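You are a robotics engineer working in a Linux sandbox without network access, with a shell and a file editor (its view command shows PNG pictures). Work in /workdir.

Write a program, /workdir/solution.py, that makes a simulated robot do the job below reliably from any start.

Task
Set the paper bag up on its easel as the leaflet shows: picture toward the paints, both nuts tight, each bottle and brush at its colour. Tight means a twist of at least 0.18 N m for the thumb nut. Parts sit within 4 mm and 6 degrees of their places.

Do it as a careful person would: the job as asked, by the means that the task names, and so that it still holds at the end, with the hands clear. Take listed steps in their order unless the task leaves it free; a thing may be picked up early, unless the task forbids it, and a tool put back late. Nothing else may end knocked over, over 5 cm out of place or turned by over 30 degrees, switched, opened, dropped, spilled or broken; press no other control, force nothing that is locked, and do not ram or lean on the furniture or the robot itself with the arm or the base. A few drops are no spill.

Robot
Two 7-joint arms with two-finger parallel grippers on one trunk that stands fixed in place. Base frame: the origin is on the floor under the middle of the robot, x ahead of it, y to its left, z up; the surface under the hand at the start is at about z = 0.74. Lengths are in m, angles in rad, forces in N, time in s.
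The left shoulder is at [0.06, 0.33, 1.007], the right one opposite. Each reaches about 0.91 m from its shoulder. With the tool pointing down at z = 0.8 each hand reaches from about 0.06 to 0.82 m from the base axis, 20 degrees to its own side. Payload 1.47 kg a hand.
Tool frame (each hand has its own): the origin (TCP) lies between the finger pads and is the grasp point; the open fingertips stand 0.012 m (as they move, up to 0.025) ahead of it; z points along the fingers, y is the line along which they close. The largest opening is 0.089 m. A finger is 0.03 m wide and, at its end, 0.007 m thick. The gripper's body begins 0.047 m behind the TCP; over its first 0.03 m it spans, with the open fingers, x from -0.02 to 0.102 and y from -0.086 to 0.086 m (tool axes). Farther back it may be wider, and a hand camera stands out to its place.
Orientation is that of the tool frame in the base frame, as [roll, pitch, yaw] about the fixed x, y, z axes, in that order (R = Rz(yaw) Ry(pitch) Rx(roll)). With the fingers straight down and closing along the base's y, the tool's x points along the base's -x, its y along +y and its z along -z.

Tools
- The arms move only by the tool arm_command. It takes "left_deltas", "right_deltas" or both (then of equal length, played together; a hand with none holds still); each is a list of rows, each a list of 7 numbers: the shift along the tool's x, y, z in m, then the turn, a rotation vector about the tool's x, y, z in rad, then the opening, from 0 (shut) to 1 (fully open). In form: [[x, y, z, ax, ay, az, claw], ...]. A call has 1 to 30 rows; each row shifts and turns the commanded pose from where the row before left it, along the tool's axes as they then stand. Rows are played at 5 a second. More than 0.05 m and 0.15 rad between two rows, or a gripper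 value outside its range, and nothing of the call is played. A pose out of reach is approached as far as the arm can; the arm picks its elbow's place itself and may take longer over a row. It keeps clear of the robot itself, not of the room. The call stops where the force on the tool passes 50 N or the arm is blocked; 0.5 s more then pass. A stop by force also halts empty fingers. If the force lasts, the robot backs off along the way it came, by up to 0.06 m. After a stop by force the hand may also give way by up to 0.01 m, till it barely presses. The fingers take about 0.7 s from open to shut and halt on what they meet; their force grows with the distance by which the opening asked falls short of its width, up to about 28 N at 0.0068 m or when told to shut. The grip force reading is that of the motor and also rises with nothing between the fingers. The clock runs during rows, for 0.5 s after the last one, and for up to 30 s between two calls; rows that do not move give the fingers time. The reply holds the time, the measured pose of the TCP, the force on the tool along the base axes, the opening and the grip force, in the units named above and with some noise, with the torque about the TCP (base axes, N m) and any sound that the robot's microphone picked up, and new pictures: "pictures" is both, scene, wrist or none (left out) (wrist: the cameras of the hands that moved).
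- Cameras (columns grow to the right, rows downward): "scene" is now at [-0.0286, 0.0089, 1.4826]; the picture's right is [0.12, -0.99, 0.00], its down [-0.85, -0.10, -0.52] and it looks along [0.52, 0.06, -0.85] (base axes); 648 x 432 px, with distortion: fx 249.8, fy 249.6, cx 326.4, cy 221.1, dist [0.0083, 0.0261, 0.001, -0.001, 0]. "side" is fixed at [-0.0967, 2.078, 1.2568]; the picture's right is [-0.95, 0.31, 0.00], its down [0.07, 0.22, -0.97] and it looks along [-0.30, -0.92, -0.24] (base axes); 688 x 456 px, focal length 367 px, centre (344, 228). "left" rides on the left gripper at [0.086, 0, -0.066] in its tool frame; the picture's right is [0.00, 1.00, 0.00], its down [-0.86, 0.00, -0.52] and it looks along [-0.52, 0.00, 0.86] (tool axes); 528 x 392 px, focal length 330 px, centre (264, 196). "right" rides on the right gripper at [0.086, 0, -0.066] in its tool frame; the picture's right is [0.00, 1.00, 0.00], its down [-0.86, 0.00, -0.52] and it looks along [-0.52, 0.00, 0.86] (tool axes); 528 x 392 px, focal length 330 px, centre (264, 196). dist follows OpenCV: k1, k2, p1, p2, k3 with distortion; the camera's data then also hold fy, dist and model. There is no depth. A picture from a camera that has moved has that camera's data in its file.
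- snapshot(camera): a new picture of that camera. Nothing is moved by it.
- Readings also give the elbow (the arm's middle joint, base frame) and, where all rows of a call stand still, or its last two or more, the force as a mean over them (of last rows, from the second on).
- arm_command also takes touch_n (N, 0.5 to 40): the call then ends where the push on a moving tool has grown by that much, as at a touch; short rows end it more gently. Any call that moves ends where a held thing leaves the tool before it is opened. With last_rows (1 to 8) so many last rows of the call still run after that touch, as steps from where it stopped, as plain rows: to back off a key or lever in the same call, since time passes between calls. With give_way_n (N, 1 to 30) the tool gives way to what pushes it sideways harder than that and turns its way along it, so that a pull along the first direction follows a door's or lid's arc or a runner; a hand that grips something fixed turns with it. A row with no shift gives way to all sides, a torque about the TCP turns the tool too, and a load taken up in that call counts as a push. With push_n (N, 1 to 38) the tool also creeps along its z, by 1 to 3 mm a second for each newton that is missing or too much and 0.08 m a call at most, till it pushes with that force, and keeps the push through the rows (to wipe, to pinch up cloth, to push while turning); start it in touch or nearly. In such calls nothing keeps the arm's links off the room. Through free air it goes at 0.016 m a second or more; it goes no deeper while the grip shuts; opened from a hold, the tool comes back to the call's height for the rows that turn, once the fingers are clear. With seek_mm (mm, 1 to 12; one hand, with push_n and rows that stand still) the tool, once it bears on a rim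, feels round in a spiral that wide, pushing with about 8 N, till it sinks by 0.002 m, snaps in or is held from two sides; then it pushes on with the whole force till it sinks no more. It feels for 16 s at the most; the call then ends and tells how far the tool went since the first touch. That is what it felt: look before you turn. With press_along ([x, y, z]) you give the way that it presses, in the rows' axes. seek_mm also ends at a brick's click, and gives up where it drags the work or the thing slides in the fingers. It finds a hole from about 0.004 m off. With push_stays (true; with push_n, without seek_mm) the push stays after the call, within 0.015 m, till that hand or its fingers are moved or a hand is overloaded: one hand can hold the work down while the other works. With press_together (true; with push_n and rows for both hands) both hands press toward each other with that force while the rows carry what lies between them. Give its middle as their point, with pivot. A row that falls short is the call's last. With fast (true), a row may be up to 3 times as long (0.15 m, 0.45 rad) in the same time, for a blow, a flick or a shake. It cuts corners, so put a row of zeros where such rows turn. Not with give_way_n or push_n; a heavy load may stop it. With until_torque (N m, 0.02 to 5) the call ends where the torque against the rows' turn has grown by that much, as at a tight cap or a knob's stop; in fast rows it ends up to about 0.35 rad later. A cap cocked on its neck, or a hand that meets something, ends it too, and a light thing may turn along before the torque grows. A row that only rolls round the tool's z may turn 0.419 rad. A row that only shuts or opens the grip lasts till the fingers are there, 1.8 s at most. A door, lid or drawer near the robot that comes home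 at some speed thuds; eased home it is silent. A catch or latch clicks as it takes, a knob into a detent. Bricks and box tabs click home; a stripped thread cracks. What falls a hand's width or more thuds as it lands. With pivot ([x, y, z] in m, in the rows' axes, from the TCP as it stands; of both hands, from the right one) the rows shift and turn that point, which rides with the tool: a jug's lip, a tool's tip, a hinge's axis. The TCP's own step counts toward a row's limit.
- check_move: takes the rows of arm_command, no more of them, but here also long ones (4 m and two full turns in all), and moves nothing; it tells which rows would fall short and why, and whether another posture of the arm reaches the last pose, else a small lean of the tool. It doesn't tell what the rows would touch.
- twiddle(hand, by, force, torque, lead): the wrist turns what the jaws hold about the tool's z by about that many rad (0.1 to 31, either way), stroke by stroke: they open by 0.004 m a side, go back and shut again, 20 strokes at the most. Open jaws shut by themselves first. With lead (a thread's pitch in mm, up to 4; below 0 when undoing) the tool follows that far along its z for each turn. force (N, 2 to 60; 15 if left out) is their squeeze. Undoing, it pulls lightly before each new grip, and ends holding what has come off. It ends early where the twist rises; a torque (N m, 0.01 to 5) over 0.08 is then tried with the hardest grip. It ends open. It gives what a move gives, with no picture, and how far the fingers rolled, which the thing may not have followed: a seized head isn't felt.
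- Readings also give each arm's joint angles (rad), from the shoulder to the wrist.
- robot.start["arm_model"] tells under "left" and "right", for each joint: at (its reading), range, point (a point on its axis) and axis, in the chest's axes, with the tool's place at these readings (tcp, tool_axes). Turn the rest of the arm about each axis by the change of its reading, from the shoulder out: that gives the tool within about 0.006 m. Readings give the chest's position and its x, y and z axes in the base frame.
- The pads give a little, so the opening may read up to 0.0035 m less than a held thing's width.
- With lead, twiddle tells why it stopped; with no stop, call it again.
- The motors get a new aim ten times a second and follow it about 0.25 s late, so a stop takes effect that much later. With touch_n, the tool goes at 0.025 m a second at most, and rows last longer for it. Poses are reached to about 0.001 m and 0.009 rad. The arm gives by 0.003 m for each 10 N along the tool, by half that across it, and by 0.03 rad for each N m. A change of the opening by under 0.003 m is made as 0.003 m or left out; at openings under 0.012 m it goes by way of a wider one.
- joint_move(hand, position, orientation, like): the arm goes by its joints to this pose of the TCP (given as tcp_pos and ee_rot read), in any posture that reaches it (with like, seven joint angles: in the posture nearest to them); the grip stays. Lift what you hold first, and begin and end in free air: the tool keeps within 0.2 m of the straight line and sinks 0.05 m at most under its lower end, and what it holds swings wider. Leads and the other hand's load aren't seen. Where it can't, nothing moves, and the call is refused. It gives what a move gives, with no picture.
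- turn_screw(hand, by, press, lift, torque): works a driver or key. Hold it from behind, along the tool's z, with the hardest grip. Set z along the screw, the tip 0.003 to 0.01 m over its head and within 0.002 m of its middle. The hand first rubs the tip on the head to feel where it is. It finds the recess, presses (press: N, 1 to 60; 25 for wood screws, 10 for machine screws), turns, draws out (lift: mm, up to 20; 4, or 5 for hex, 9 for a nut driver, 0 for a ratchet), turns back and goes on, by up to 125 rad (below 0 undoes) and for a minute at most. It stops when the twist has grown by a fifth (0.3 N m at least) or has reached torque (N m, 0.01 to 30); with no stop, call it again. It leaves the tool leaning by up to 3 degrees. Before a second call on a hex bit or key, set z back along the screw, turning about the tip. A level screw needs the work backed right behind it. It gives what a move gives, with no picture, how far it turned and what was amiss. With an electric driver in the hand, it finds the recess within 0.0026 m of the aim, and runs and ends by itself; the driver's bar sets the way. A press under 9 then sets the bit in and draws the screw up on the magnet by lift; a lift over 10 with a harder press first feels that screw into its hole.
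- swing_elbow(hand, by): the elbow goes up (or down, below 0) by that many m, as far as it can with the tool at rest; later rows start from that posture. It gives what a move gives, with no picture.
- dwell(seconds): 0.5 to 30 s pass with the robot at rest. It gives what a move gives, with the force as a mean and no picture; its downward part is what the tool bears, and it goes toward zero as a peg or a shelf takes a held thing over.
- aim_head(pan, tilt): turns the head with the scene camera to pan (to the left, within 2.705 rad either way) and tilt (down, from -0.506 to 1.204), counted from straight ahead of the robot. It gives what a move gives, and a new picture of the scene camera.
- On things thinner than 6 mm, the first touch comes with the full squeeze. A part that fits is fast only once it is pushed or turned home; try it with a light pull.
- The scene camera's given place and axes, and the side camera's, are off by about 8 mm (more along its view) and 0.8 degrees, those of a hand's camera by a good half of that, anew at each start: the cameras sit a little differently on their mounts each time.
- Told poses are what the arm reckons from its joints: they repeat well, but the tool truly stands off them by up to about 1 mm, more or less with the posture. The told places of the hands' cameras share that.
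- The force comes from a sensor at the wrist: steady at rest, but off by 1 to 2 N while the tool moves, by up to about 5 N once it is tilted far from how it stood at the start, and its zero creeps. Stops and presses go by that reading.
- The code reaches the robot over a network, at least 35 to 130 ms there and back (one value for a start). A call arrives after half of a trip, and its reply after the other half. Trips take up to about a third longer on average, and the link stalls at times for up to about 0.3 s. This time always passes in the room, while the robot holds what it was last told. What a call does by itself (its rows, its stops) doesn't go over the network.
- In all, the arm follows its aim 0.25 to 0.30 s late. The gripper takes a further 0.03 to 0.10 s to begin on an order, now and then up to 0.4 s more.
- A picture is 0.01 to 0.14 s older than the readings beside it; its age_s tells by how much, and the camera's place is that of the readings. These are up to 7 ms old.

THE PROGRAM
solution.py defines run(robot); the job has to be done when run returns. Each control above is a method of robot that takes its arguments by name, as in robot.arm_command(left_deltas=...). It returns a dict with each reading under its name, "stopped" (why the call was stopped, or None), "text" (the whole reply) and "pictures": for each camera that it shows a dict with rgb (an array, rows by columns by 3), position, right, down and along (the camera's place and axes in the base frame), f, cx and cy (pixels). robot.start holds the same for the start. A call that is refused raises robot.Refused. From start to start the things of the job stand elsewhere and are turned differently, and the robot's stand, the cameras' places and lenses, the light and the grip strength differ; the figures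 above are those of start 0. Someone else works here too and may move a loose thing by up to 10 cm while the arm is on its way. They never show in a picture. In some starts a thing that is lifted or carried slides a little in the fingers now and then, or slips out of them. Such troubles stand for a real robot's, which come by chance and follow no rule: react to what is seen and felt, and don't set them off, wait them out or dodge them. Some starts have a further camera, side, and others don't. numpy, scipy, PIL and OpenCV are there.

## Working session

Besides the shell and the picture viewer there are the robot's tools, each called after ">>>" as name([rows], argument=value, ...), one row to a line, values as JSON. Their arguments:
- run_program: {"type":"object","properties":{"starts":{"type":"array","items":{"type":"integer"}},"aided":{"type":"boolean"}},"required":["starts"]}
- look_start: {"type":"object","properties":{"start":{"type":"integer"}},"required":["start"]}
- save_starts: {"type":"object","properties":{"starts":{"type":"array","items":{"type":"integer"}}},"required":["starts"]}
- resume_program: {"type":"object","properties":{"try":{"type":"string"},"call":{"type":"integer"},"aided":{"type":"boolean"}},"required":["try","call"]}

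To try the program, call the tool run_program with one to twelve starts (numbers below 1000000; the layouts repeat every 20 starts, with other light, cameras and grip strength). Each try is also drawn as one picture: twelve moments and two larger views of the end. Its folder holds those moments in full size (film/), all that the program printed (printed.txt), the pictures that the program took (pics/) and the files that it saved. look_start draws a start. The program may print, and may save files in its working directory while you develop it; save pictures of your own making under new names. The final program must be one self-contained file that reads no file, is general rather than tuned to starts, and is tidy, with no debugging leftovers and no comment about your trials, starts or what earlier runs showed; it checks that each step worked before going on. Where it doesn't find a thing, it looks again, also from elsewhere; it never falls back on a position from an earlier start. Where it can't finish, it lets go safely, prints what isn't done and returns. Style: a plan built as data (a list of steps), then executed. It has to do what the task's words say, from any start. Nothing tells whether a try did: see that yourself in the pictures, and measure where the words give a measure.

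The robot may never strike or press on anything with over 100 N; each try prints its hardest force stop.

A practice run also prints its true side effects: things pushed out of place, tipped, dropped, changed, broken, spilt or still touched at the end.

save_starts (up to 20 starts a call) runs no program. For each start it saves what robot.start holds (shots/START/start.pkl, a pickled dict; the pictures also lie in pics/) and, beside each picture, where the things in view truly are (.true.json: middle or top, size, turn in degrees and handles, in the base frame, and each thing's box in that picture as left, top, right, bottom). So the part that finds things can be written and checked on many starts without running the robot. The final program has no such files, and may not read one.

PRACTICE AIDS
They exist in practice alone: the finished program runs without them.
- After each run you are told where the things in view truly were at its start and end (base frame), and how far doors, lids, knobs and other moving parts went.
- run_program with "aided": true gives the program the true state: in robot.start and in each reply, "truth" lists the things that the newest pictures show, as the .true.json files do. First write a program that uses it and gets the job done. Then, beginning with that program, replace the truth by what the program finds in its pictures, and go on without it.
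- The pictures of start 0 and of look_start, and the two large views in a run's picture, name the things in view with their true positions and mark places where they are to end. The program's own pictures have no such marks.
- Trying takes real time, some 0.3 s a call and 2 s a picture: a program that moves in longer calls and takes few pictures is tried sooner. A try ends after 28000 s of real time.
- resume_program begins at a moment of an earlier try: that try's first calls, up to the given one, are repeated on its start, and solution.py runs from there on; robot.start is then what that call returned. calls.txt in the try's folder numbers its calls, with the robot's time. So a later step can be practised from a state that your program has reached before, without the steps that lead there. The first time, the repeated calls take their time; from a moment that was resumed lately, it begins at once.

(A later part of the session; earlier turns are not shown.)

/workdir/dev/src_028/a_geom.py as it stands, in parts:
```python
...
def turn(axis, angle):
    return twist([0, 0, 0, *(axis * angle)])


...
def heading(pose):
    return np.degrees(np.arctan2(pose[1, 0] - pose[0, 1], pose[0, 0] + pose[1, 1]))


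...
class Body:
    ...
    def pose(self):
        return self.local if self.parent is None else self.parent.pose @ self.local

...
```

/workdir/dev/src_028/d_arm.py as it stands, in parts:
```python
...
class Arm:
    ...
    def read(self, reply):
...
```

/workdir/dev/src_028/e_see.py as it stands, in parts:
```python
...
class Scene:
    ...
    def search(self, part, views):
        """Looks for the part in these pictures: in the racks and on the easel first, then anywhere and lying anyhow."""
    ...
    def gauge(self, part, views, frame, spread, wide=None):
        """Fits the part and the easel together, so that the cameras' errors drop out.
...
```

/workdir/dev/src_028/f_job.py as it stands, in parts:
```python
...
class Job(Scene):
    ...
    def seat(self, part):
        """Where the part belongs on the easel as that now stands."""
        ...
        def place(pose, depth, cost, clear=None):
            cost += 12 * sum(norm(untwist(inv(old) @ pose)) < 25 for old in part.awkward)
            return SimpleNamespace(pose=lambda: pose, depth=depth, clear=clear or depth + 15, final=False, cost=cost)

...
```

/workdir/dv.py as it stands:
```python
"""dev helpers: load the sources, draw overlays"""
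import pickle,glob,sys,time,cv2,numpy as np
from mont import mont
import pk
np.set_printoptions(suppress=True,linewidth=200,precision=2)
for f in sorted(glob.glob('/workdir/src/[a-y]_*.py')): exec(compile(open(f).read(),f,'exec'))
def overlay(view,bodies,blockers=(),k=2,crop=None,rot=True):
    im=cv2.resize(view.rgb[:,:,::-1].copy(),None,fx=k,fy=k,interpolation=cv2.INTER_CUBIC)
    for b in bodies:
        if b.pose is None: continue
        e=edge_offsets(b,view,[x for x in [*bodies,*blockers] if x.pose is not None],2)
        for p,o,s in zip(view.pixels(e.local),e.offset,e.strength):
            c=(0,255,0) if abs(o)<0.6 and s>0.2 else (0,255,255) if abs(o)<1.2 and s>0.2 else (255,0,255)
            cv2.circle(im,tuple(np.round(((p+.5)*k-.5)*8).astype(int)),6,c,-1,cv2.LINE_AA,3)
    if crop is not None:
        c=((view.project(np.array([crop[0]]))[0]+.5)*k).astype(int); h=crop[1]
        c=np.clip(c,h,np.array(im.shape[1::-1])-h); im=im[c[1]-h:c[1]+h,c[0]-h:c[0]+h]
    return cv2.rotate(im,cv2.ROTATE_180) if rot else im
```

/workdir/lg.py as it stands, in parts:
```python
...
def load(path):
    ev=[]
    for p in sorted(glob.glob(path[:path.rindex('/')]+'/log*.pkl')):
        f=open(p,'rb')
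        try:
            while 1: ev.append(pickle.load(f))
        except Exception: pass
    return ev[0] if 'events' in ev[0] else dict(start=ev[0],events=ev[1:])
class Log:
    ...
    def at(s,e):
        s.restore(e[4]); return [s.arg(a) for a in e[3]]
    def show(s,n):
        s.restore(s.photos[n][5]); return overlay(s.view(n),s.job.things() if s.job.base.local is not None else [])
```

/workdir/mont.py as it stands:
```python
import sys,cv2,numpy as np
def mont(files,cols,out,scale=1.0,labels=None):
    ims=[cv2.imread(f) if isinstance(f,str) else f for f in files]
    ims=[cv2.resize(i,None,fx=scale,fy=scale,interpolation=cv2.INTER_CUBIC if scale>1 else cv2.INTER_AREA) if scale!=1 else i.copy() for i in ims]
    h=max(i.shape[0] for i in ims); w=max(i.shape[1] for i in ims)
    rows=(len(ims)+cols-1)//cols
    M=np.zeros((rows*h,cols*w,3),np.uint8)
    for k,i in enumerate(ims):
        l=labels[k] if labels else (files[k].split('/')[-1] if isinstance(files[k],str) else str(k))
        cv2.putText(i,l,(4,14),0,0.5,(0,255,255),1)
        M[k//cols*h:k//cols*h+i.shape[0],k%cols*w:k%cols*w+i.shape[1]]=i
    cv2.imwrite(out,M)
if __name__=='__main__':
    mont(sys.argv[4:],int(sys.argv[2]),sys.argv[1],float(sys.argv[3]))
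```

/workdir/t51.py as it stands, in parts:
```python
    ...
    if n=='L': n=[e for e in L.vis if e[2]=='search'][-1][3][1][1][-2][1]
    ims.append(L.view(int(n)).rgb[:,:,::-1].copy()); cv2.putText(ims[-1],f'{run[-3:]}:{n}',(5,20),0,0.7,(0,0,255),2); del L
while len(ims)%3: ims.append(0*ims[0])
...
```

```bash
cd /workdir; cut -c1-170 runs/028_start225/dbg.txt | sed -n '96,105p;123,150p;214,234p'; cat > t67.py <<'E'
from lg import *
ims=[]
for a in sys.argv[1:]:
    run,ns=a.split(':'); L=Log(run)
    for n in ns.split(','):
        im=L.show(int(n)); im=np.ascontiguousarray(im); cv2.putText(im,f'{run[-3:]}:{n}',(5,20),0,0.7,(0,0,255),2); ims.append(im)
print(ims[0].shape)
while len(ims)%2: ims.append(0*ims[0])
cv2.imwrite('v/a.png',np.vstack([np.hstack(ims[i:i+2]) for i in range(0,len(ims),2)]))
E
python t67.py 028_start225:79,80,89,90
```

```text
[ 397.8 #234]   steer -> False to [ 0.  0. 53.] at [-0.55  0.19 52.48] F [ 0.1 -0.1  0.1] cpu 0.0
[ 401.0 #235]   steer -> False to [ 0.  0. 26.] at [-0.22  0.19 25.88] F [0.3 0.  0.2] cpu 0.0
[ 401.0 #237]    gauge -> True bar [64, 65] [ 34.8   0.6 226.3   0.1   0.1   0.3]  share 0.78 cpu 1.4
[ 401.0 #237]   measure_held -> moved 0.67 cpu 1.5
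[ 404.6 #238]   steer -> False to [ 0.   0.  23.5] at [-0.61 -0.11 23.64] F [ 0.5  0.  -0.1] cpu 0.0
[ 406.5 #239]   sink -> False [-0.23  0.63 16.94] [ 0.4 -0.2  0.1]
[ 407.9 #240]   sink -> False [-0.24  0.29  2.34] [0.3 0.  0. ]
[ 409.8 #241]   sink -> True [ 0.39  0.1  -0.46] [0.4 0.2 0.8]
[ 413.6 #246]   gauge -> True bar [66, 67] [ 35.5   0.7 200.5  -0.1   0.2   0.3]  share 0.80 cpu 1.5
[ 413.6 #246]  confirm -> True bar cpu 1.5
[ 484.1 #283]   lower_into left nut left tilt 0 cam [ 0. -1.  0.] slack 84 roll -69 bend 75 final True at [ 34.33  72.86 217.     0.01  -0.    30.  ]
[ 500.4 #290]    watch -> right tilt 36 cam [ 0.  -0.8 -0.6] slack 81 roll 99 bend 70 cpu 0.1
[ 500.4 #292]     gauge -> True left nut [75, 76] [ 33.3  72.1 255.1   0.2  -0.1  30. ]  share 0.73 cpu 1.1
[ 500.4 #292]    measure_held -> moved 0.28 cpu 1.1
[ 503.6 #293]    steer -> False to [ 0.  0. 19.] at [-0.41  0.22 18.73] F [ 0.4  0.2 -0.1] cpu 0.0
[ 504.9 #294]    steer -> False to [ 0.  0. 10.] at [-0.32  0.02 10.13] F [ 0.2 -0.1 -0.5] cpu 0.0
[ 504.9 #296]     gauge -> True left nut [77, 78] [ 31.9  72.2 227.1   0.2  -0.1  30.1]  share 0.78 cpu 1.1
[ 504.9 #296]    measure_held -> moved 0.19 cpu 1.1
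[ 507.3 #297]    steer -> False to [0.  0.  7.5] at [ 0.51 -0.17  7.84] F [ 0.4 -0.2 -0.1] cpu 0.0
[ 509.0 #298]    sink -> True [ 0.71 -0.35  5.64] [0.3 0.1 0.7]
[ 510.8 #300]    steer -> False to [-1.    0.01 10.  ] at [-0.89 -0.14 10.54] F [ 0.4 -0.2 -0.3] cpu 0.0
[ 511.8 #301]    steer -> False to [-1.    0.01  7.5 ] at [-0.79 -0.34  8.24] F [ 0.2  0.1 -0.1] cpu 0.0
[ 513.6 #302]    sink -> True [-0.39 -0.24  5.64] [ 0.1 -0.2  0.7]
[ 515.5 #304]    steer -> False to [ 1.   -0.01 10.  ] at [1.41 0.02 9.34] F [ 0.4 -0.2 -0.2] cpu 0.0
[ 515.5 #306]     gauge -> True left nut [79, 80] [ 33.5  72.5 226.7   0.1  -0.1  30.1]  share 0.78 cpu 1.1
[ 515.5 #306]    measure_held -> moved 0.35 cpu 1.1
[ 518.0 #307]    steer -> False to [ 1.   -0.01  7.5 ] at [ 0.36 -0.07  8.1 ] F [ 0.3 -0.2  0. ] cpu 0.0
[ 519.6 #308]    sink -> True [ 0.66 -0.17  5.9 ] [ 0.1 -0.3  0.6]
[ 521.5 #310]    steer -> False to [-0.51 -0.87 10.  ] at [-0.54 -1.19 10.7 ] F [ 0.4 -0.3 -0.3] cpu 0.0
[ 522.5 #311]    steer -> False to [-0.51 -0.87  7.5 ] at [-0.74 -0.39  7.6 ] F [ 0.5  0.1 -0.2] cpu 0.0
[ 524.1 #312]    sink -> True [-0.34 -0.37  5.9 ] [0.6 0.  0.9]
[ 526.0 #314]    steer -> False to [-0.49  0.87 10.  ] at [-0.73  0.71  9.9 ] F [ 0.3 -0.1 -0.2] cpu 0.0
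[ 526.0 #316]     gauge -> True left nut [81, 82] [ 31.6  73.5 226.3   0.1  -0.1  30.1]  share 0.79 cpu 1.1
[ 526.0 #316]    measure_held -> moved 0.73 cpu 1.1
[ 528.5 #317]    steer -> False to [-0.5   0.87  7.5 ] at [-0.35  0.99  7.57] F [ 0.3 -0.2 -0.1] cpu 0.0
[ 530.2 #318]    sink -> True [-0.15  0.59  5.37] [0.3 0.4 0.8]
[ 531.9 #320]    steer -> False to [ 0.5  -0.87 10.  ] at [ 0.54 -0.44  9.17] F [ 0.4 -0.1  0.2] cpu 0.0
[ 533.0 #321]    steer -> False to [ 0.5  -0.87  7.5 ] at [ 0.34 -0.71  7.67] F [ 0.4  0.  -0.1] cpu 0.0
[ 674.1 #421]   lower_into left nut left tilt 0 cam [1. 0. 0.] slack 86 roll 22 bend 74 final True at [ 31.32  71.57 217.     0.01   0.01  -0.  ]
[ 692.0 #428]    watch -> right tilt 36 cam [-0.8  0.5 -0.3] slack 245 roll -96 bend 28 cpu 0.1
[ 692.0 #430]     gauge -> True left nut [106, 107] [ 30.9  72.8 255.1  -0.1   0.3   0.1]  share 0.72 cpu 1.1
[ 692.0 #430]    measure_held -> moved 1.55 cpu 1.1
[ 695.2 #431]    steer -> False to [ 0.  0. 19.] at [ 0.06 -1.2  19.26] F [ 0.7 -0.2  0.5] cpu 0.0
[ 696.6 #432]    steer -> False to [ 0.  0. 10.] at [0.17 0.49 9.46] F [ 0.4 -0.3  0.3] cpu 0.0
[ 696.6 #434]     gauge -> True left nut [108, 109] [ 32.7  74.  226.4  -0.1   0.1   0.1]  share 0.76 cpu 1.1
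[ 696.6 #434]    measure_held -> moved 0.53 cpu 1.1
[ 699.1 #435]    steer -> False to [-0.   0.   7.5] at [-0.23 -0.26  7.22] F [ 0.5 -0.3  0.2] cpu 0.0
[ 701.0 #436]    sink -> True [ 0.57 -0.46  5.02] [ 0.2 -0.2  1. ]
[ 702.8 #438]    steer -> False to [-1.    0.01 10.  ] at [-1.02  0.65  9.72] F [ 0.7 -0.2  0.4] cpu 0.0
[ 703.9 #439]    steer -> False to [-1.    0.01  7.5 ] at [-0.53 -0.75  7.12] F [ 0.7 -0.3  0.4] cpu 0.0
[ 705.8 #440]    sink -> True [-0.83 -0.35  5.02] [0.8 0.1 1.1]
[ 707.5 #442]    steer -> False to [ 1.   -0.01 10.  ] at [1.18 0.53 9.62] F [ 0.2 -0.2  0. ] cpu 0.0
[ 707.5 #444]     gauge -> True left nut [110, 111] [ 34.6  73.6 226.6  -0.1   0.1   0.1]  share 0.75 cpu 1.1
[ 707.5 #444]    measure_held -> moved 0.31 cpu 1.1
[ 710.0 #445]    steer -> False to [ 1.   -0.01  7.5 ] at [ 0.27 -0.07  6.83] F [ 0.4 -0.3  0. ] cpu 0.0
[ 711.7 #446]    sink -> False [ 1.43 -0.28  1.63] [ 0.8 -0.1  0. ]
[ 713.0 #447]    sink -> True [ 1.63 -0.38 -0.17] [0.6 0.  0.7]
[ 713.0 #449]     gauge -> True left nut [112, 113] [ 34.8  72.7 216.6  -0.1   0.2   0.1]  share 0.73 cpu 1.0
[ 713.0 #449]    measure_held -> moved 0.46 cpu 1.1
(784, 1056, 3)
```

View /workdir/v/a.png

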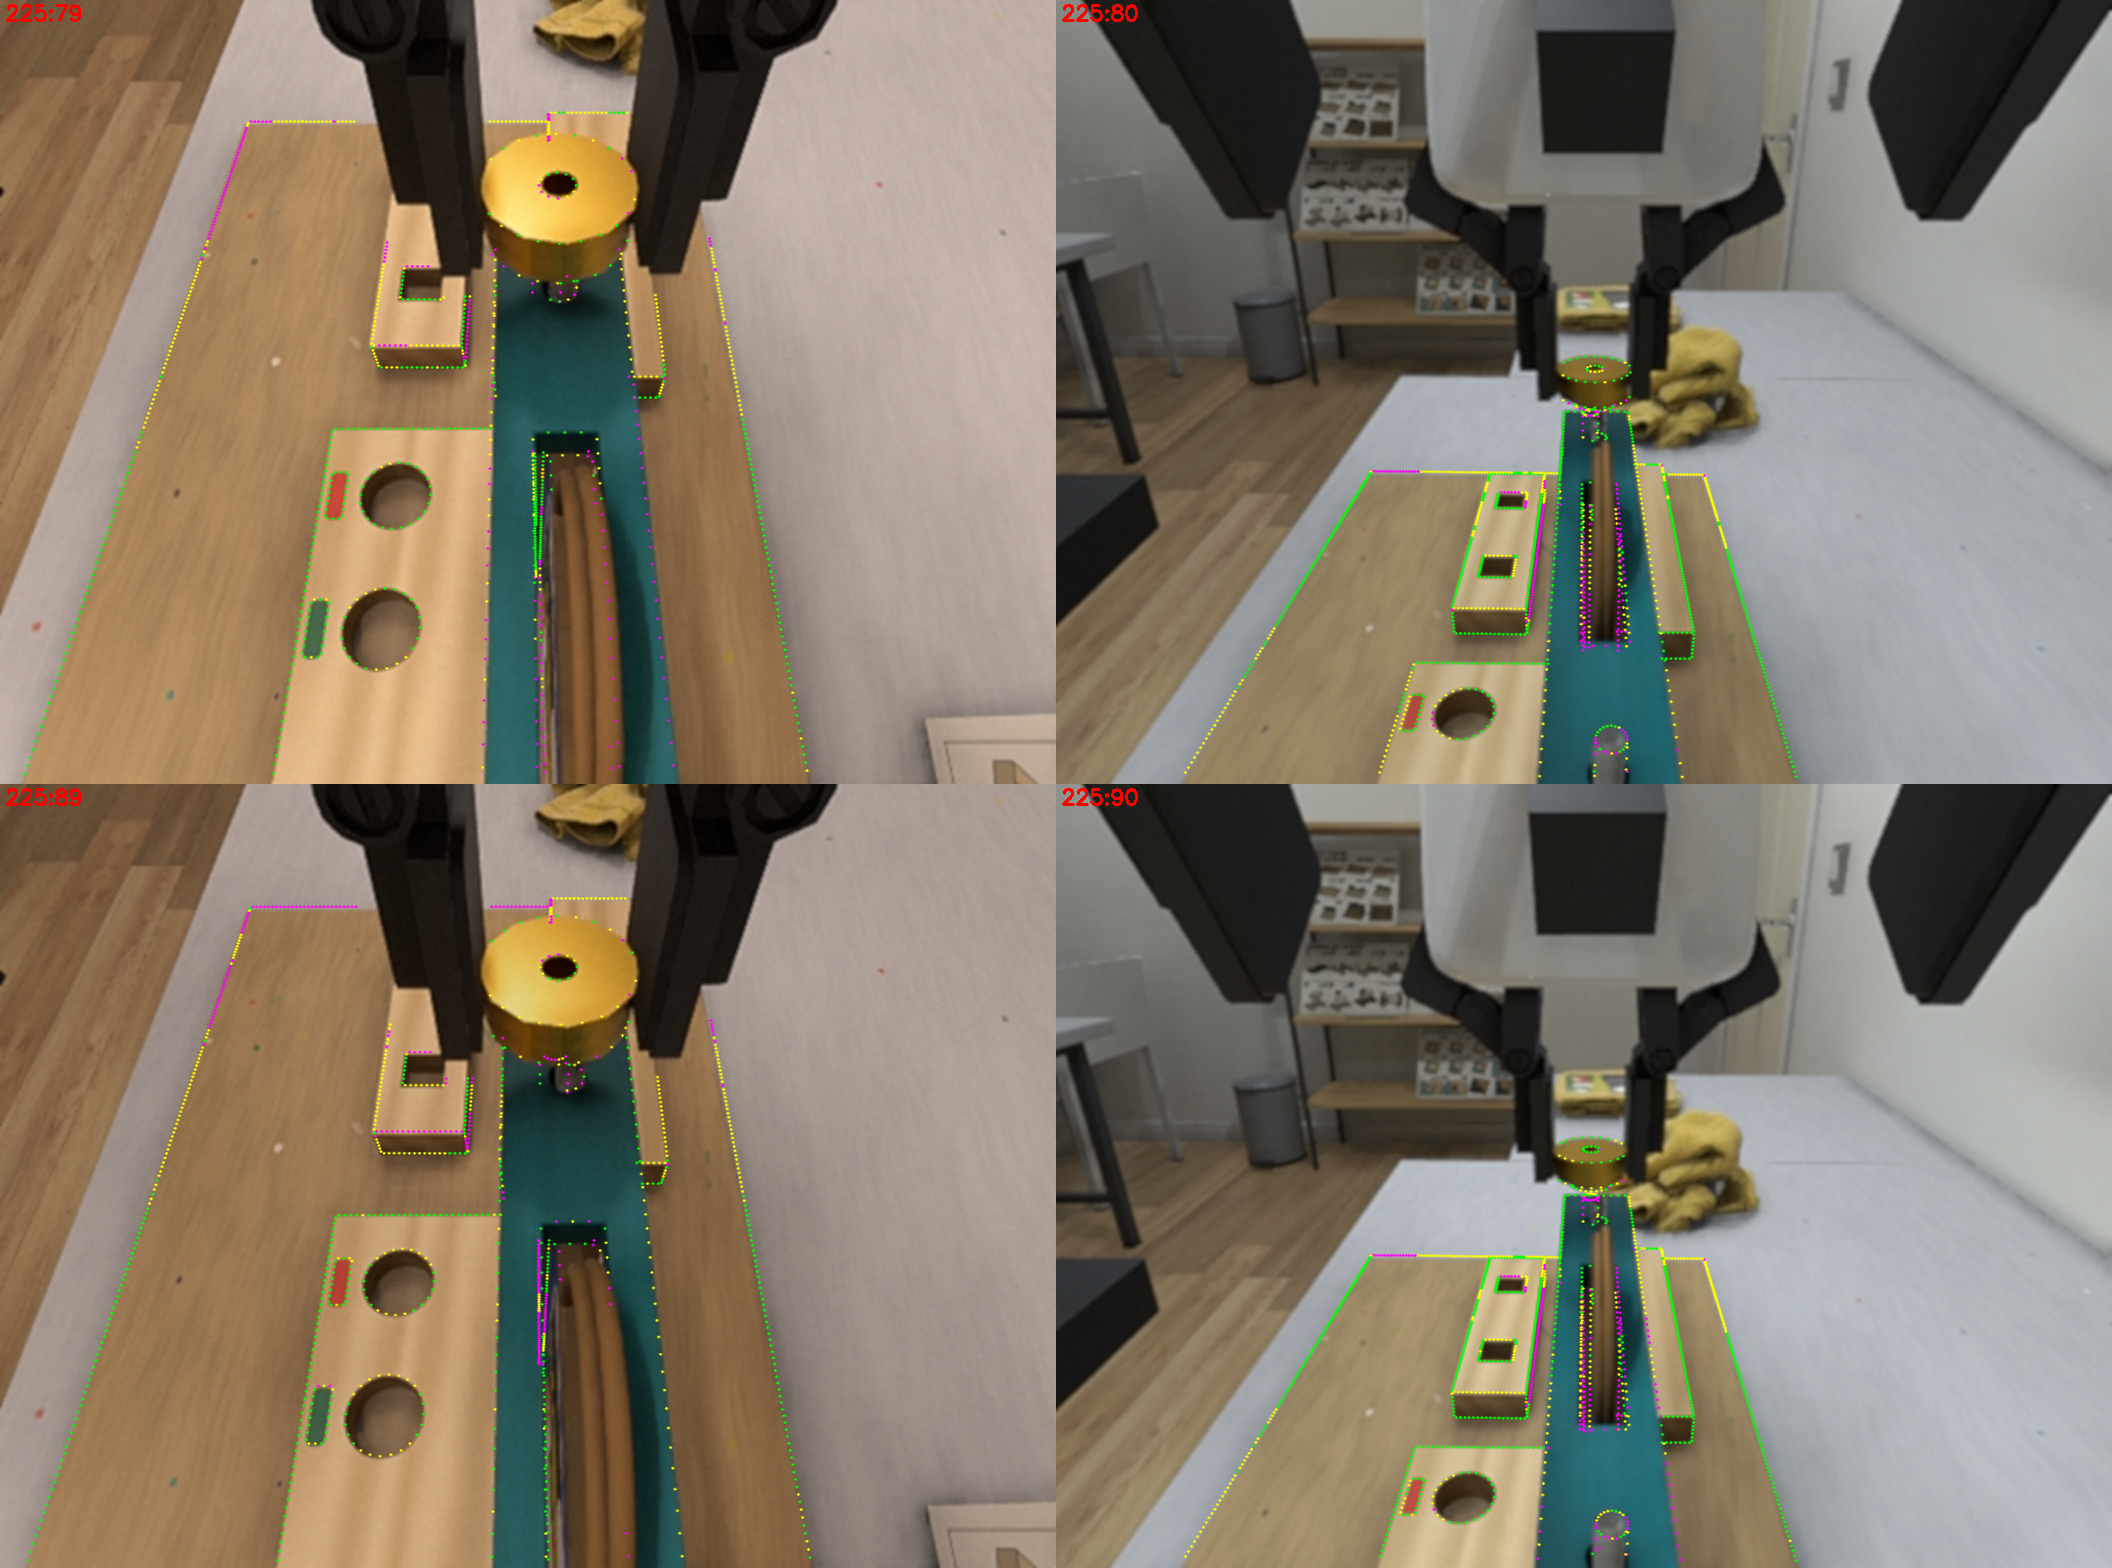

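```bash
cd /workdir; cat src/z_debug.py | head -120; sed -n 197,280p src/c_vision.py; grep -n "\.hold\b" src/[a-y]*.py | cut -c1-170
```

```text
# ---- development add-on
import pickle as _pickle, time as _time, traceback as _tb, os as _os
np.set_printoptions(suppress=True, linewidth=200, precision=2)
_L = SimpleNamespace(n=0, events=[], t=0.0, calls=0, truth=None, job=None, depth=0)
def _say(*a):
    with open('dbg.txt', 'a') as f: print(f'[{_L.t:6.1f} #{_L.calls}]', ' ' * _L.depth, *a, file=f)
def _log(e):
    with open('log%02d.pkl' % (_L.n // 50), 'ab') as f: _pickle.dump(e, f)
class _Robot:
    def __init__(s, r): s.r, s.start, s.Refused = r, r.start, r.Refused
    def __getattr__(s, name):
        def call(**k):
            _L.calls += 1
            rep = getattr(s.r, name)(**k)
            _L.t = float(rep.get('time', _L.t) or _L.t); _L.last = rep
            if rep.get('truth'): _L.truth = rep['truth']
            _log(('call', _L.calls, name, k, {a: b for a, b in rep.items() if a != 'pictures'}))
            if name == 'check_move' and 'fall short' in rep['text']: _say('check_move:', rep['text'][:300].replace('\n', ' '))
            if rep.get('stopped'):
                side = 'left' if 'left_deltas' in k else 'right'
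                if 'changed by as much' not in rep['stopped']: _say('   stop:', rep['stopped'][:120], np.array(rep[side + '_wrist_force']), np.array(rep[side + '_ft_torque']))
            for line in rep['text'].split('\n') if name != 'check_move' else []:
                if not line.startswith(('time', 'left_', 'right_', 'chest', 'head pan', 'stops so far', 'stopped in', 'left joints allow', 'right joints allow', 'picture')) and name not in ('snapshot', 'swing_elbow'): _say('   TEXT', line[:200])
            return rep
        return call
def _name(job, x):
    if x is None: return None
    for k in ('left', 'right', 'base', 'board'):
        if getattr(job, k) is x: return k
    return x.name
def _state(job):
    return dict(parts={k: (p.local, _name(job, p.parent), p.seated, p.tight, p.hold, p.last_seen) for k, p in job.parts.items()}, base=job.base.local, board=job.board.local,
                arms={a.side: dict(pose=a.pose, opening=a.opening, elbow=a.elbow, mount=a.mount.local, held=_name(job, a.held), parked=a.parked, roll=a.roll, aim=a.aim, jaws=a.jaws, sag=a.sag) for a in job.arms},
                surveyed=len(job.keep_out) == len(KEEP_OUT))
def _arg(job, a):
    if isinstance(a, View): return ('view', a.n, a.local)
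    if isinstance(a, (Part, Arm)): return ('thing', _name(job, a))
    if isinstance(a, list): return ('list', [_arg(job, b) for b in a])
    if isinstance(a, SimpleNamespace): return ('other', None)
    return ('plain', a)
def _true(part):
    words = {'upright': 'upright', 'bag': 'gift bag', 'bar': 'slotted', 'nut': 'thumb nut', 'red bottle': 'red craft', 'green bottle': 'pine craft', 'black brush': 'black mop', 'blue brush': 'blue mop'}
    key = [w for k, w in words.items() if k in part.name][0] if part.name != 'bar' else 'slotted'
    c = [t for t in _L.truth or [] if key in t['name']]
    if not c or part.local is None: return ''
    t = min(c, key=lambda t: norm(np.array(t['centre']) * 1000 - part.middle))
    return f"err {(part.middle - np.array(t['centre']) * 1000).round(1)} true tilt {t.get('tilt')} yaw {t.get('yaw')}"
def _where(job, part):
    if part.local is None: return 'not found'
    return f'{untwist(inv(job.base.pose) @ part.pose).round(1)} {_true(part)}'
def _desc(arm, T):
    at = arm.posture(T); return f"{arm.side} tilt {angle_between(T[:3, 2], -Z):.0f} cam {T[:3, 0].round(1)} slack {at.slack:.0f} roll {at.roll:.0f} bend {at.ease:.0f}"
def _wrap(name, before=None, after=None, log=False):
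    f = getattr(Job, name)
    def g(job, *a, **k):
        if log: _log(('vision', _L.calls, name, [_arg(job, x) for x in a], _state(job)))
        if before: _say(name, before(job, *a))
        t = _time.process_time(); _L.depth += 1
        try: r = f(job, *a, **k)
        except Trouble as e: _say('!!', name, e); raise
        finally: _L.depth -= 1
        if after: _say(name, '->', after(job, r, *a), f'cpu {_time.process_time() - t:.1f}')
        return r
    g.__name__ = name; setattr(Job, name, g)
_photo = Scene.photo
def photo(job, arm=None):
    v = _photo(job, arm); _L.n += 1; v.n = _L.n
    pic = dict(list(_L.last['pictures'].values())[0]); pic['rgb'] = cv2.imencode('.png', pic['rgb'])[1]
    _log(('photo', _L.calls, v.n, arm and arm.side, pic, _state(job), _L.truth))
    return v
Scene.photo = photo
_wrap('find_easel', after=lambda j, r: untwist(j.base.pose))
_wrap('survey', after=lambda j, r, side: f"base {untwist(j.base.pose)} mount {untwist(getattr(j, side).mount.local)}")
_wrap('take_stock', after=lambda j, r: untwist(inv(j.base.pose) @ j.board.pose))
_wrap('search', after=lambda j, r, p, v: f'{p.name} {[x.n for x in v] if len(v) < 5 else ""} {_where(j, p)}', log=True)
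_wrap('find', before=lambda j, p, *a: p.name)
_wrap('resight', after=lambda j, r, p, v: f'{r} {p.name} [{v.n}] {_where(j, p)}', log=True)
_wrap('gauge', after=lambda j, r, p, v, *a: f'{r} {p.name} {[x.n for x in v]} {_where(j, p)} share {agreement(p, v, j.things())[0]:.2f}', log=True)
_wrap('pick', before=lambda j, p, pose, arm, grip, back: f'{p.name} {_desc(arm, pose @ grip.tool)} at {carry(grip.tool, [0, 0, fingertip(grip.width)])[0].round()}',
      after=lambda j, r, p, pose, arm, *a: f'opening {arm.opening:.1f}')
_wrap('lower_into', before=lambda j, arm, place: f'{arm.held.name} {_desc(arm, place.pose() @ inv(arm.held.local))} final {place.final} at {untwist(inv(j.base.pose) @ place.pose())}')
_wrap('measure_held', after=lambda j, r, arm: f'moved {r:.2f}')
_wrap('steer', after=lambda j, r, arm, pose, pace: f'{r} to {untwist(inv(j.seat(arm.held)) @ pose)[:3]} at {untwist(inv(j.seat(arm.held)) @ arm.held.pose)[:3]} F {arm.force}')
_rise = Arm.rise
def rise(arm, h, pace, **k):
    r = _rise(arm, h, pace, **k)
    if k and arm.held: _say('sink ->', r, untwist(inv(_L.job.seat(arm.held)) @ arm.held.pose)[:3], arm.force)
    return r
Arm.rise = rise
_init = Scene.__init__
def init(j, r): _init(j, r); _L.job = j
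Scene.__init__ = init
_wrap('watch', after=lambda j, r, arm, place: _desc(j.other(arm), j.other(arm).pose))
_wrap('confirm', after=lambda j, r, arm, p, pose: f'{r} {p.name}')
_wrap('choose_stroke', after=lambda j, r, p: f'{_desc(r[0], r[1])} sweep {r[2]}')
_wrap('choose_grip', after=lambda j, r, p, places: f'{bool(r)} {p.name} final {places and places[0].final}')
_wrap('tighten', before=lambda j, n: n)
_wrap('inspect', before=lambda j: '')
_wrap('finish', before=lambda j: '')
for _s in PLAN: _s.action = getattr(Job, _s.action.__name__)
DROPS = {}
_play, _luck = Arm.play, np.random.default_rng()
def play(arm, poses, **until):
    part = arm.held
    if _L.t > TIME_CAP: raise RuntimeError('time cap')
    if part and arm.jaws == 0 and not until and DROPS.get(part.name):
        k = DROPS[part.name][0]
        if k < min(len(poses), 28) or len(poses) > 28:
            k = min(k, 27); DROPS[part.name].pop(0); some = np.array(poses[:k + 2]); rows = arm.rows(some)
            for row in rows[k:]: row[6] = min(1, (arm.opening + 8) / 89)
            arm.read(arm.robot.arm_command(**{arm.side + '_deltas': rows})); arm.aim = some[-1]
            _say('DROP', part.name, k, untwist(inv(_L.job.base.pose) @ part.pose)); print('DROP', part.name)
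            arm.held, arm.dropped = None, True; part.lose(); raise Trouble('dropped')
        DROPS[part.name][0] -= len(poses)
    return _play(arm, poses, **until)
Arm.play = play
TIME_CAP = 1500
def drop_some(*groups):
def edge_offsets(body, view, blockers, reach):
    """Visible edge samples of a body, with how far off and how strong the picture's nearest edge is."""
    local, pixels, steps, shown = drawn_edges(body.shape.edges, inv(view.camera) @ body.pose, view)
    eye = view.camera[:3, 3]
    points = carry(body.pose, body.shape.edges[shown, :3])
    solids = np.concatenate([planes_of(blockers) + [0, 0, 0, 0.8], planes_of(view.blinds) - [0, 0, 0, 1]])
    free = entry(solids, eye, points) > 1 - 1.5 / norm(points - eye, axis=1)
    local, pixels, steps = local[shown][free], pixels[shown][free], steps[shown][free]
    if not len(local):
        return SimpleNamespace(local=local, normal=pixels,
                               **dict.fromkeys(('offset', 'length', 'strength'), np.zeros(0)))
    along = unit(steps)
    normal = along[:, ::-1] * [1, -1]
    offsets = np.arange(-reach - 0.5, reach + 0.6, 0.5)
    slope = 0
    for side in (-1, 0, 1):
        spots = (pixels + side * along)[:, None] + offsets[:, None] * normal[:, None]
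        parts = [cv2.remap(layer, spots.astype(np.float32), None, cv2.INTER_CUBIC) for layer in view.slopes]
        slope = slope + (parts[0] * normal[:, :1, None] + parts[1] * normal[:, 1:, None]) / 3
    profile = norm(slope, axis=2) / FINE
    left, middle, right = profile[:, :-2], profile[:, 1:-1], profile[:, 2:]
    worth = ((middle >= left) & (middle > right)) * middle / (middle + 0.05) * np.exp(-(offsets[1:-1] / reach) ** 2)
    best = np.arange(len(local)), worth.argmax(1)
    fine = (left[best] - right[best]) / np.minimum(left[best] - 2 * middle[best] + right[best], -1e-9) / 4
    return SimpleNamespace(local=local, normal=normal, offset=offsets[1:-1][best[1]] + np.clip(fine, -0.3, 0.3),
                           length=np.minimum(norm(steps, axis=1), 6),
                           strength=(worth[best] > 0) * ramp(middle[best], 0.012, 0.06))


def agreement(body, views, bodies, rival=None):
    """The share of the body's visible edges that the pictures show, and their length in pixels.

    With a rival pose, only those edges count that tell the two poses apart.
    """
    shown, length = 0, 0
    for view in views:
        edges = edge_offsets(body, view, bodies, 2)
        edges.length = edges.length * ~view.explained[view.index(view.pixels(edges.local))]
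        if rival is not None:
            moved = view.pixels(carry(inv(view.camera) @ rival @ inv(body.pose) @ view.camera, edges.local))
            edges.length = edges.length * ramp(abs(dot(moved - view.pixels(edges.local), edges.normal)), 1, 2.5)
        shown += edges.length @ (np.minimum(3 * edges.strength, 1) * np.exp(-(edges.offset / 1.1) ** 2))
        length += edges.length.sum()
    return shown / max(length, 1), length


def adjust(views, bodies, free, blockers=(), loose=(), reaches=(3, 3, 2, 2, 1.5, 1.5)):
    """Least squares fit of the bodies' edges to the pictures.

    free maps the bodies that may move to a frame and to how far they may be off along its axes;
    loose maps views and camera mounts to how far they may be off.
    """
    loose = dict(loose)
    slots = {thing: slice(6 * k, 6 * k + 6) for k, thing in enumerate([*free, *loose])}
    starts = {body: (body.local, inv(body.pose) @ frame) for body, (frame, _) in free.items()}
    prior = np.concatenate([spread for _, spread in free.values()] + list(loose.values())).astype(float) ** -2
    state = np.concatenate([np.zeros(6 * len(free))] + [untwist(thing.local) for thing in loose])
    solids = list(dict.fromkeys([*bodies, *blockers]))
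    for reach in reaches:
        slopes, offsets, weights = [], [], []
        for view, body in product(views, bodies):
            edges = edge_offsets(body, view, solids, reach)
            depth = edges.local[:, 2:]
            pull = np.c_[edges.normal, -dot(edges.normal, edges.local[:, :2] / depth)] * view.focal / depth
            slope = np.zeros((len(pull), len(state)))
            for thing in (body, body.parent, view, view.mount):
                if thing in slots:
                    to_frame = inv(thing.pose @ starts[thing][1]) @ view.camera if thing in free else EYE
                    lever, way = carry(to_frame, edges.local), rotate(to_frame, pull if thing in free else -pull)
                    slope[:, slots[thing]] = np.c_[way, np.radians(np.cross(lever, way))]
            slopes.append(slope)
            offsets.append(edges.offset)
            weights.append(edges.strength * edges.length / 4)
        slope, offset, weight = np.vstack(slopes), np.concatenate(offsets), np.concatenate(weights)
        step = np.zeros(len(state))
        for scale in (reach, reach / 2, reach / 3):
            trusted = slope.T * weight / (1 + ((offset - slope @ step) / scale) ** 2) ** 2
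            step = inv(trusted @ slope + np.diag(prior)) @ (trusted @ offset - prior * state)
        state += step
        for thing, slot in slots.items():
            local, frame = starts.get(thing, (EYE, EYE))
            thing.local = local @ frame @ twist(state[slot]) @ inv(frame)


src/b_kit.py:215:        self.hold = self.last_seen = None
src/f_job.py:193:        part.local = part.hold = twist(off * [1, 0, 1, 0, 1, 0]) @ inv(grip.tool)
src/f_job.py:259:        before, part.local = part.local, part.hold
src/f_job.py:261:        if norm((part.local - part.hold)[:3, 3]) > 2.5:
src/f_job.py:262:            part.hold = part.local
```

```bash
cd /workdir; cat > t68.py <<'E'
import glob,re,collections
st=collections.defaultdict(list)
for f in sorted(glob.glob('runs/0[12]*/dbg.txt')):
    r=int(f.split('/')[1][:3])
    if r<14: continue
    cur=None
    for l in open(f):
        m=re.search(r'lower_into (\w+ )?(nut|upright|bag|bar|bottle|brush) (left|right) tilt.*final (\w+)',l)
        if m:
            cur=[f.split('/')[1],0]
            if m[4]=='True': st[m[2]].append(cur)
        elif cur and 'steer ->' in l: cur[1]+=1
for k,v in st.items():
    n=[(c-1)//2 for _,c in v if c]
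    print(k,sorted(collections.Counter(n).items()),[(r,(c-1)//2) for r,c in v if c>8])
E
python t68.py
```

```text
upright [(1, 134), (2, 4), (13, 1), (25, 3), (26, 1), (28, 2), (29, 1), (30, 2)] [('016_start125', 30), ('016_start125', 30), ('016_start125', 29), ('016_start125', 28), ('016_start125', 28), ('016_start131', 26), ('016_start131', 25), ('016_start131', 25), ('016_start131', 25), ('028_start223', 13)]
bag [(1, 59)] []
bar [(1, 50)] []
nut [(1, 81), (2, 4), (3, 5), (4, 1), (5, 1), (6, 2), (7, 1), (12, 1), (13, 1)] [('017_start147', 4), ('017_start148', 7), ('017_start159', 6), ('019_start202', 6), ('021_start113', 12), ('023_start211', 5), ('028_start225', 13)]
bottle [(1, 120), (2, 1), (25, 5)] [('016_start124', 25), ('016_start124', 25), ('016_start124', 25), ('016_start124', 25), ('016_start124', 25)]
brush [(1, 107), (3, 1), (5, 1), (28, 3), (29, 1)] [('016_start124', 29), ('016_start124', 28), ('016_start124', 28), ('016_start124', 28), ('016_start124', 5)]
```

```bash
cd /workdir; cat dv.py | head -30; nproc; cat > t69.py <<'E'
"""nut against stud at each touch, with the posts anchored in different ways"""
from lg import *
from multiprocessing import Pool
def one(run):
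    try: L=Log(run)
    except Exception: return []
    j=L.job; out=[]; anchors={}; cur=None
    for e in L.ev:
        if e[0]=='vision':
            for k,p in e[4]['parts'].items():
                if k in('left upright','right upright','bar'):
                    if p[2]: anchors.setdefault(k,p[0])
                    else: anchors.pop(k,None)
            cur=None
            if e[2]!='gauge' or 'nut' not in e[3][0][1] or e[4]['parts'][e[3][0][1]][1] not in('left','right'): continue
            a=L.at(e); part=a[0]
            if norm((part.pose-j.seat(part))[:3,3])>14: continue
            res=[]
            for var in range(3):
                a=L.at(e)
                for k,loc in anchors.items():
                    p=j.parts[k]
                    if var==1: p.local=loc
                    if var==2: p.local=min((p.place@turn(Z,y) for y in(0,180)),key=lambda q:abs(heading(inv(q)@loc)))
                j.gauge(*a); res.append((part.local,j.seat(part),j.base.pose@part.place))
            cur=(part.parent,res)
            L.cache.clear()
        elif e[0]=='call' and cur and e[2]=='arm_command' and 'touch_n' in e[3] and e[4]['stopped']:
            arm,res=cur; arm.read(e[4])
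            offs=[(arm.pose@h-s)[:3,3] for h,s,n in res]
            out.append((run,e[1],offs,[(s-n)[:2,3] for h,s,n in res]))
    return out
if __name__=='__main__':
    runs=[r for r in sorted(os.listdir('runs')) if int(r[:3])>=17 and os.path.exists(f'runs/{r}/dbg.txt') and 'lower_into left nut' in open(f'runs/{r}/dbg.txt').read()]
    res=sum(Pool(4).map(one,runs,1),[]); pickle.dump(res,open('dev/t69.pkl','wb'))
    for var in range(3):
        d=np.array([norm(o[var][:2]) for _,_,o,_ in res]); ok=np.array([o[0][2]<2.5 for _,_,o,_ in res]); s=np.array([norm(x[var]) for *_,x in res])
        print(var,'in',ok.sum(),np.percentile(d[ok],[25,50,75,90,100]).round(2),'miss',(~ok).sum(),np.percentile(d[~ok],[0,10,25,50,75]).round(2),'seat off',np.percentile(s[ok],[50,90,100]).round(2))
E
sed -i '1a import os' t69.py; time OMP_NUM_THREADS=1 OPENBLAS_NUM_THREADS=1 timeout 570 python t69.py
```

```text
"""dev helpers: load the sources, draw overlays"""
import pickle,glob,sys,time,cv2,numpy as np
from mont import mont
import pk
np.set_printoptions(suppress=True,linewidth=200,precision=2)
for f in sorted(glob.glob('/workdir/src/[a-y]_*.py')): exec(compile(open(f).read(),f,'exec'))
def overlay(view,bodies,blockers=(),k=2,crop=None,rot=True):
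    im=cv2.resize(view.rgb[:,:,::-1].copy(),None,fx=k,fy=k,interpolation=cv2.INTER_CUBIC)
    for b in bodies:
        if b.pose is None: continue
        e=edge_offsets(b,view,[x for x in [*bodies,*blockers] if x.pose is not None],2)
        for p,o,s in zip(view.pixels(e.local),e.offset,e.strength):
            c=(0,255,0) if abs(o)<0.6 and s>0.2 else (0,255,255) if abs(o)<1.2 and s>0.2 else (255,0,255)
            cv2.circle(im,tuple(np.round(((p+.5)*k-.5)*8).astype(int)),6,c,-1,cv2.LINE_AA,3)
    if crop is not None:
        c=((view.project(np.array([crop[0]]))[0]+.5)*k).astype(int); h=crop[1]
        c=np.clip(c,h,np.array(im.shape[1::-1])-h); im=im[c[1]-h:c[1]+h,c[0]-h:c[0]+h]
    return cv2.rotate(im,cv2.ROTATE_180) if rot else im
2
0 in 64 [0.27 0.41 0.73 0.95 1.79] miss 42 [0.09 0.46 0.62 0.81 1.25] seat off [0.62 1.62 2.05]
1 in 64 [0.33 0.59 0.99 1.34 4.63] miss 42 [0.23 0.52 1.   2.06 3.56] seat off [0.49 1.17 1.95]
2 in 64 [0.29 0.54 0.97 1.13 5.12] miss 42 [0.2  0.56 1.17 2.3  3.24] seat off [0.36 0.8  1.3 ]
real	3m51.384s
user	7m23.252s
sys	0m1.954s
```

```bash
cd /workdir; python - <<'E'
import pickle,numpy as np
np.set_printoptions(suppress=True,precision=1,linewidth=200)
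res=pickle.load(open('dev/t69.pkl','rb'))
for r,c,o,s in res:
    ok=o[0][2]<2.5
    if not ok or max(np.linalg.norm(x[:2]) for x in o)>1.15: print(r[:3],r[-3:],c,'IN ' if ok else 'out',o[0],o[1],o[2],'|',s[0],s[1],s[2])
E
```

```text
017 140 322 out [ 0.6 -0.6  3.7] [ 5.8 -0.6  0.3] [ 6.3 -1.   3.9] | [-1.6  0.3] [-1.  -0.1] [-0.5  0.3]
017 140 327 IN  [-0.6  0.2 -1.3] [ 4.6  0.2 -4.7] [ 5.1 -0.2 -1.1] | [-1.6  0.3] [-1.  -0.1] [-0.5  0.3]
017 143 230 out [-0.2  0.5  5.4] [-0.4  0.6  5.4] [-0.1  0.4  5.3] | [-0.8  0. ] [-0.8 -0.1] [-1.   0.2]
017 143 234 out [-0.6 -0.3  5.4] [-0.8 -0.2  5.4] [-0.5 -0.4  5.3] | [-0.8  0. ] [-0.8 -0.1] [-1.   0.2]
017 147 213 out [-0.2 -0.2  5.1] [2.1 1.2 5.1] [1.8 1.  5.2] | [1.6 1.3] [-0.5 -0. ] [0.  0.1]
017 147 217 out [-0.9  0.2  5.2] [1.4 1.6 5.2] [1.1 1.4 5.3] | [1.6 1.3] [-0.5 -0. ] [0.  0.1]
017 147 223 out [ 1.6 -0.5  5.2] [3.9 0.9 5.2] [3.6 0.6 5.4] | [1.5 1.3] [-0.5  0. ] [0.  0.2]
017 147 228 IN  [-0.7 -1.6  0.2] [ 1.5 -0.3  0.2] [ 1.2 -0.5  0.4] | [1.5 1.3] [-0.5  0. ] [0.  0.2]
017 159 328 out [-0.1  0.   5.3] [-0.2  0.1  5.3] [-0.1  0.2  5.2] | [-0.3  0.3] [-0.4  0.3] [-0.5  0.4]
017 159 332 out [-1.   0.2  5.1] [-1.1  0.3  5.1] [-1.   0.4  5. ] | [-0.3  0.3] [-0.4  0.3] [-0.5  0.4]
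017 159 338 out [1.  0.7 5.3] [1.  0.8 5.3] [0.9 0.9 5.2] | [-0.1  0.8] [-0.4  0.6] [-0.4  0.9]
017 159 342 out [-0.3 -0.4  5.3] [-0.3 -0.3  5.3] [-0.4 -0.2  5.2] | [-0.1  0.8] [-0.4  0.6] [-0.4  0.9]
017 159 348 out [-0.6  0.9  5.4] [-0.5  0.9  5.3] [-1.5  1.7  5. ] | [-0.   0.7] [-0.4  0.5] [ 0.4 -0.5]
019 200 317 out [0.  0.1 4.8] [-2.1 -0.3  4.7] [-1.8 -0.2  4.8] | [-1.3 -0.6] [ 0.5 -0.2] [0.  0.1]
019 200 321 out [-0.9 -0.4  4.9] [-3.1 -0.8  4.8] [-2.8 -0.8  4.9] | [-1.3 -0.6] [ 0.5 -0.2] [0.  0.1]
019 200 328 IN  [ 1.3 -0.6 -0.5] [ 1.2 -0.6 -0.6] [-1.  -0.9 -0.5] | [-1.3 -0.3] [-1.3 -0.1] [0.3 0.4]
019 202 307 out [0.3 0.6 5.6] [0.3 0.4 5.4] [0.2 0.5 5.3] | [-0.4  0.4] [-0.5  0.3] [-0.7  0.4]
019 202 311 out [-0.5  0.   5.4] [-0.5 -0.2  5.2] [-0.6 -0.1  5.1] | [-0.4  0.4] [-0.5  0.3] [-0.7  0.4]
019 202 317 out [ 1.5 -0.1  5.7] [ 1.4 -0.2  5.5] [1.1 0.4 5.4] | [-0.5  1.2] [-0.5  1. ] [-0.6  0.6]
019 202 321 out [-0.3 -0.8  5.8] [-0.4 -0.9  5.6] [-0.7 -0.3  5.5] | [-0.5  1.2] [-0.5  1. ] [-0.6  0.6]
019 202 327 out [-0.6  1.1  5.7] [-1.   1.7  5.6] [-1.2  2.   5.4] | [-0.4  1.7] [-0.2  0.9] [-0.4  0.7]
019 206 205 IN  [0.8 0.1 0.6] [1.2 0.4 0.5] [0.8 0.  0.6] | [-0.3 -0.2] [-0.6 -0.5] [-0.4 -0.2]
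023 210 339 IN  [0.6 0.5 0.4] [ 1.2 -0.1  0.6] [0.6 0.7 0.3] | [-0.5  0. ] [-0.7  0. ] [-0.5 -0.4]
023 211 210 out [-0.1  0.5  5.3] [-0.1  0.5  5.3] [ 0.9 -1.1  5.2] | [ 0.5 -1.5] [ 0.4 -1.3] [0.2 0.1]
023 211 214 out [-1.4 -0.4  5.3] [-1.4 -0.4  5.3] [-0.4 -2.   5.2] | [ 0.5 -1.5] [ 0.4 -1.3] [0.2 0.1]
023 211 220 out [1.4 0.5 5.6] [ 2.3 -0.9  5.6] [ 2.5 -1.3  5.5] | [ 0.4 -1.7] [-0.4 -0.4] [0.1 0.1]
023 211 224 out [-0.5 -0.6  5.6] [ 0.4 -2.   5.6] [ 0.6 -2.4  5.5] | [ 0.4 -1.7] [-0.4 -0.4] [0.1 0.1]
023 211 231 IN  [-0.1  1.3  0.6] [0.5 0.1 0.6] [ 0.9 -0.5  0.5] | [ 0.4 -1.8] [-0.1 -0.6] [ 0.2 -0. ]
023 214 228 IN  [ 0.4 -0.2  0.6] [-1.7 -0.3  0.6] [-1.7 -0.9  0.6] | [-1.4 -0.7] [ 0.6 -0.6] [0.6 0.1]
023 215 451 IN  [-0.   0.3  0.3] [0.5 1.3 0.1] [-0.1  0.3  0.1] | [0.1 0.2] [-0.2  0.2] [0.1 0.1]
023 216 206 out [0.7 0.7 5.8] [0.5 0.6 4. ] [0.5 0.7 5.7] | [-0.2 -0. ] [0.1 0.1] [0.2 0.1]
023 216 210 out [-0.1  0.4  5.8] [-0.3  0.3  4. ] [-0.3  0.4  5.7] | [-0.2 -0. ] [0.1 0.1] [0.2 0.1]
028 218 199 out [ 0.3 -0.5  5.6] [ 0.7 -1.2  5.7] [ 0.7 -1.2  5.6] | [ 0.3 -0.7] [-0.  -0.2] [ 0.1 -0.2]
028 218 204 IN  [-0.6 -0.4  0.5] [-0.2 -1.1  0.6] [-0.2 -1.1  0.5] | [ 0.3 -0.7] [-0.  -0.2] [ 0.1 -0.2]
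028 220 245 IN  [ 0.7 -0.6  0.2] [ 0.7 -0.7  0.2] [1.9 0.  0.4] | [1.3 1. ] [1.5 1. ] [0.3 0.2]
028 221 208 IN  [0.2 0.  0.5] [-1.6 -0.   0.5] [-0.3  0.1  0.3] | [-0.6  0. ] [1.2 0.1] [ 0.1 -0. ]
028 222 210 out [0.7 0.3 5.1] [0.7 0.4 5. ] [2.8 0.5 5.3] | [ 0.6 -0. ] [ 0.7 -0. ] [-0.8 -0.3]
028 224 309 IN  [ 0.1 -0.2  0.2] [1.1 0.4 0.2] [1.  0.  0.1] | [0.7 0.3] [-0.1 -0.3] [-0.4 -0.1]
028 225 298 out [ 0.7 -0.3  5.6] [-3.4 -1.5  5.6] [-3.4 -1.6  5.8] | [-2.8 -1. ] [1.2 0.2] [ 1.  -0.1]
028 225 302 out [-0.4 -0.2  5.6] [-4.5 -1.4  5.6] [-4.5 -1.5  5.8] | [-2.8 -1. ] [1.2 0.2] [ 1.  -0.1]
028 225 308 out [ 0.7 -0.2  5.9] [-2.9 -1.4  5.9] [-2.9 -1.4  6.1] | [-2.9 -1. ] [0.7 0.1] [ 0.5 -0. ]
028 225 312 out [-0.3 -0.4  5.9] [-3.9 -1.6  5.9] [-3.9 -1.6  6.1] | [-2.9 -1. ] [0.7 0.1] [ 0.5 -0. ]
028 225 318 out [-0.2  0.6  5.4] [-4.3 -0.6  5.4] [-3.5 -0.8  5.6] | [-2.8 -1. ] [1.3 0.1] [ 0.4 -0.1]
028 225 322 out [ 1.  -0.8  5.4] [-3.1 -2.   5.4] [-2.3 -2.2  5.6] | [-2.8 -1. ] [1.3 0.1] [ 0.4 -0.1]
028 225 328 out [1.5 0.5 5.7] [-1.6 -0.8  5.7] [-1.5 -0.8  5.9] | [-2.9 -1.1] [0.4 0.2] [ 0. -0.]
028 225 332 out [-1.1 -0.8  5.6] [-4.2 -2.1  5.6] [-4.1 -2.1  5.8] | [-2.9 -1.1] [0.4 0.2] [ 0. -0.]
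028 225 338 out [-0.7  0.3  5.9] [-4.3 -1.2  6. ] [-3.7 -1.3  6.2] | [-2.9 -1.2] [0.8 0.2] [ 0.1 -0. ]
028 225 342 out [ 1.2 -0.6  5.7] [-2.4 -2.1  5.8] [-1.8 -2.2  6. ] | [-2.9 -1.2] [0.8 0.2] [ 0.1 -0. ]
028 225 348 out [1.7 0.8 5.5] [-1.7 -0.8  5.6] [-1.7 -0.7  5.7] | [-3.  -1.3] [0.5 0.2] [ 0.4 -0. ]
028 225 352 out [ 0.1 -1.6  5.5] [-3.3 -3.1  5.6] [-3.3 -3.1  5.7] | [-3.  -1.3] [0.5 0.2] [ 0.4 -0. ]
028 225 358 out [0.1 1.1 5.5] [-3.  -1.1  5.6] [-3.  -1.1  5.8] | [-2.8 -1.9] [0.5 0.1] [ 0.3 -0.1]
028 225 436 out [ 0.6 -0.5  5. ] [-2.6 -0.7  5.1] [-2.3 -0.6  5.4] | [-1.9 -0.6] [ 1.8 -0.3] [ 1.1 -0.7]
028 225 440 out [-0.8 -0.4  5. ] [-4.  -0.6  5.1] [-3.7 -0.5  5.4] | [-1.9 -0.6] [ 1.8 -0.3] [ 1.1 -0.7]
028 225 447 IN  [ 1.6 -0.4 -0.2] [-1.2 -0.6 -0.2] [-0.9 -0.4  0.2] | [-1.5 -0.5] [ 1.8 -0.2] [ 1.1 -0.6]
028 225 557 IN  [-0.2 -0.3  0.4] [ 2.3 -1.4  0.4] [ 0.2 -0.   0.7] | [0.8 1.2] [-1.1  1.6] [0.2 0.4]
028 226 217 out [0.6 0.1 4.8] [2.3 0.9 4.7] [2.4 1.  5. ] | [1.9 0.8] [0.5 0.2] [-0.2  0.2]
028 226 222 IN  [-0.7 -0.2 -0.1] [ 0.9  0.6 -0.2] [1.  0.8 0.1] | [1.9 0.8] [0.5 0.2] [-0.2  0.2]
```

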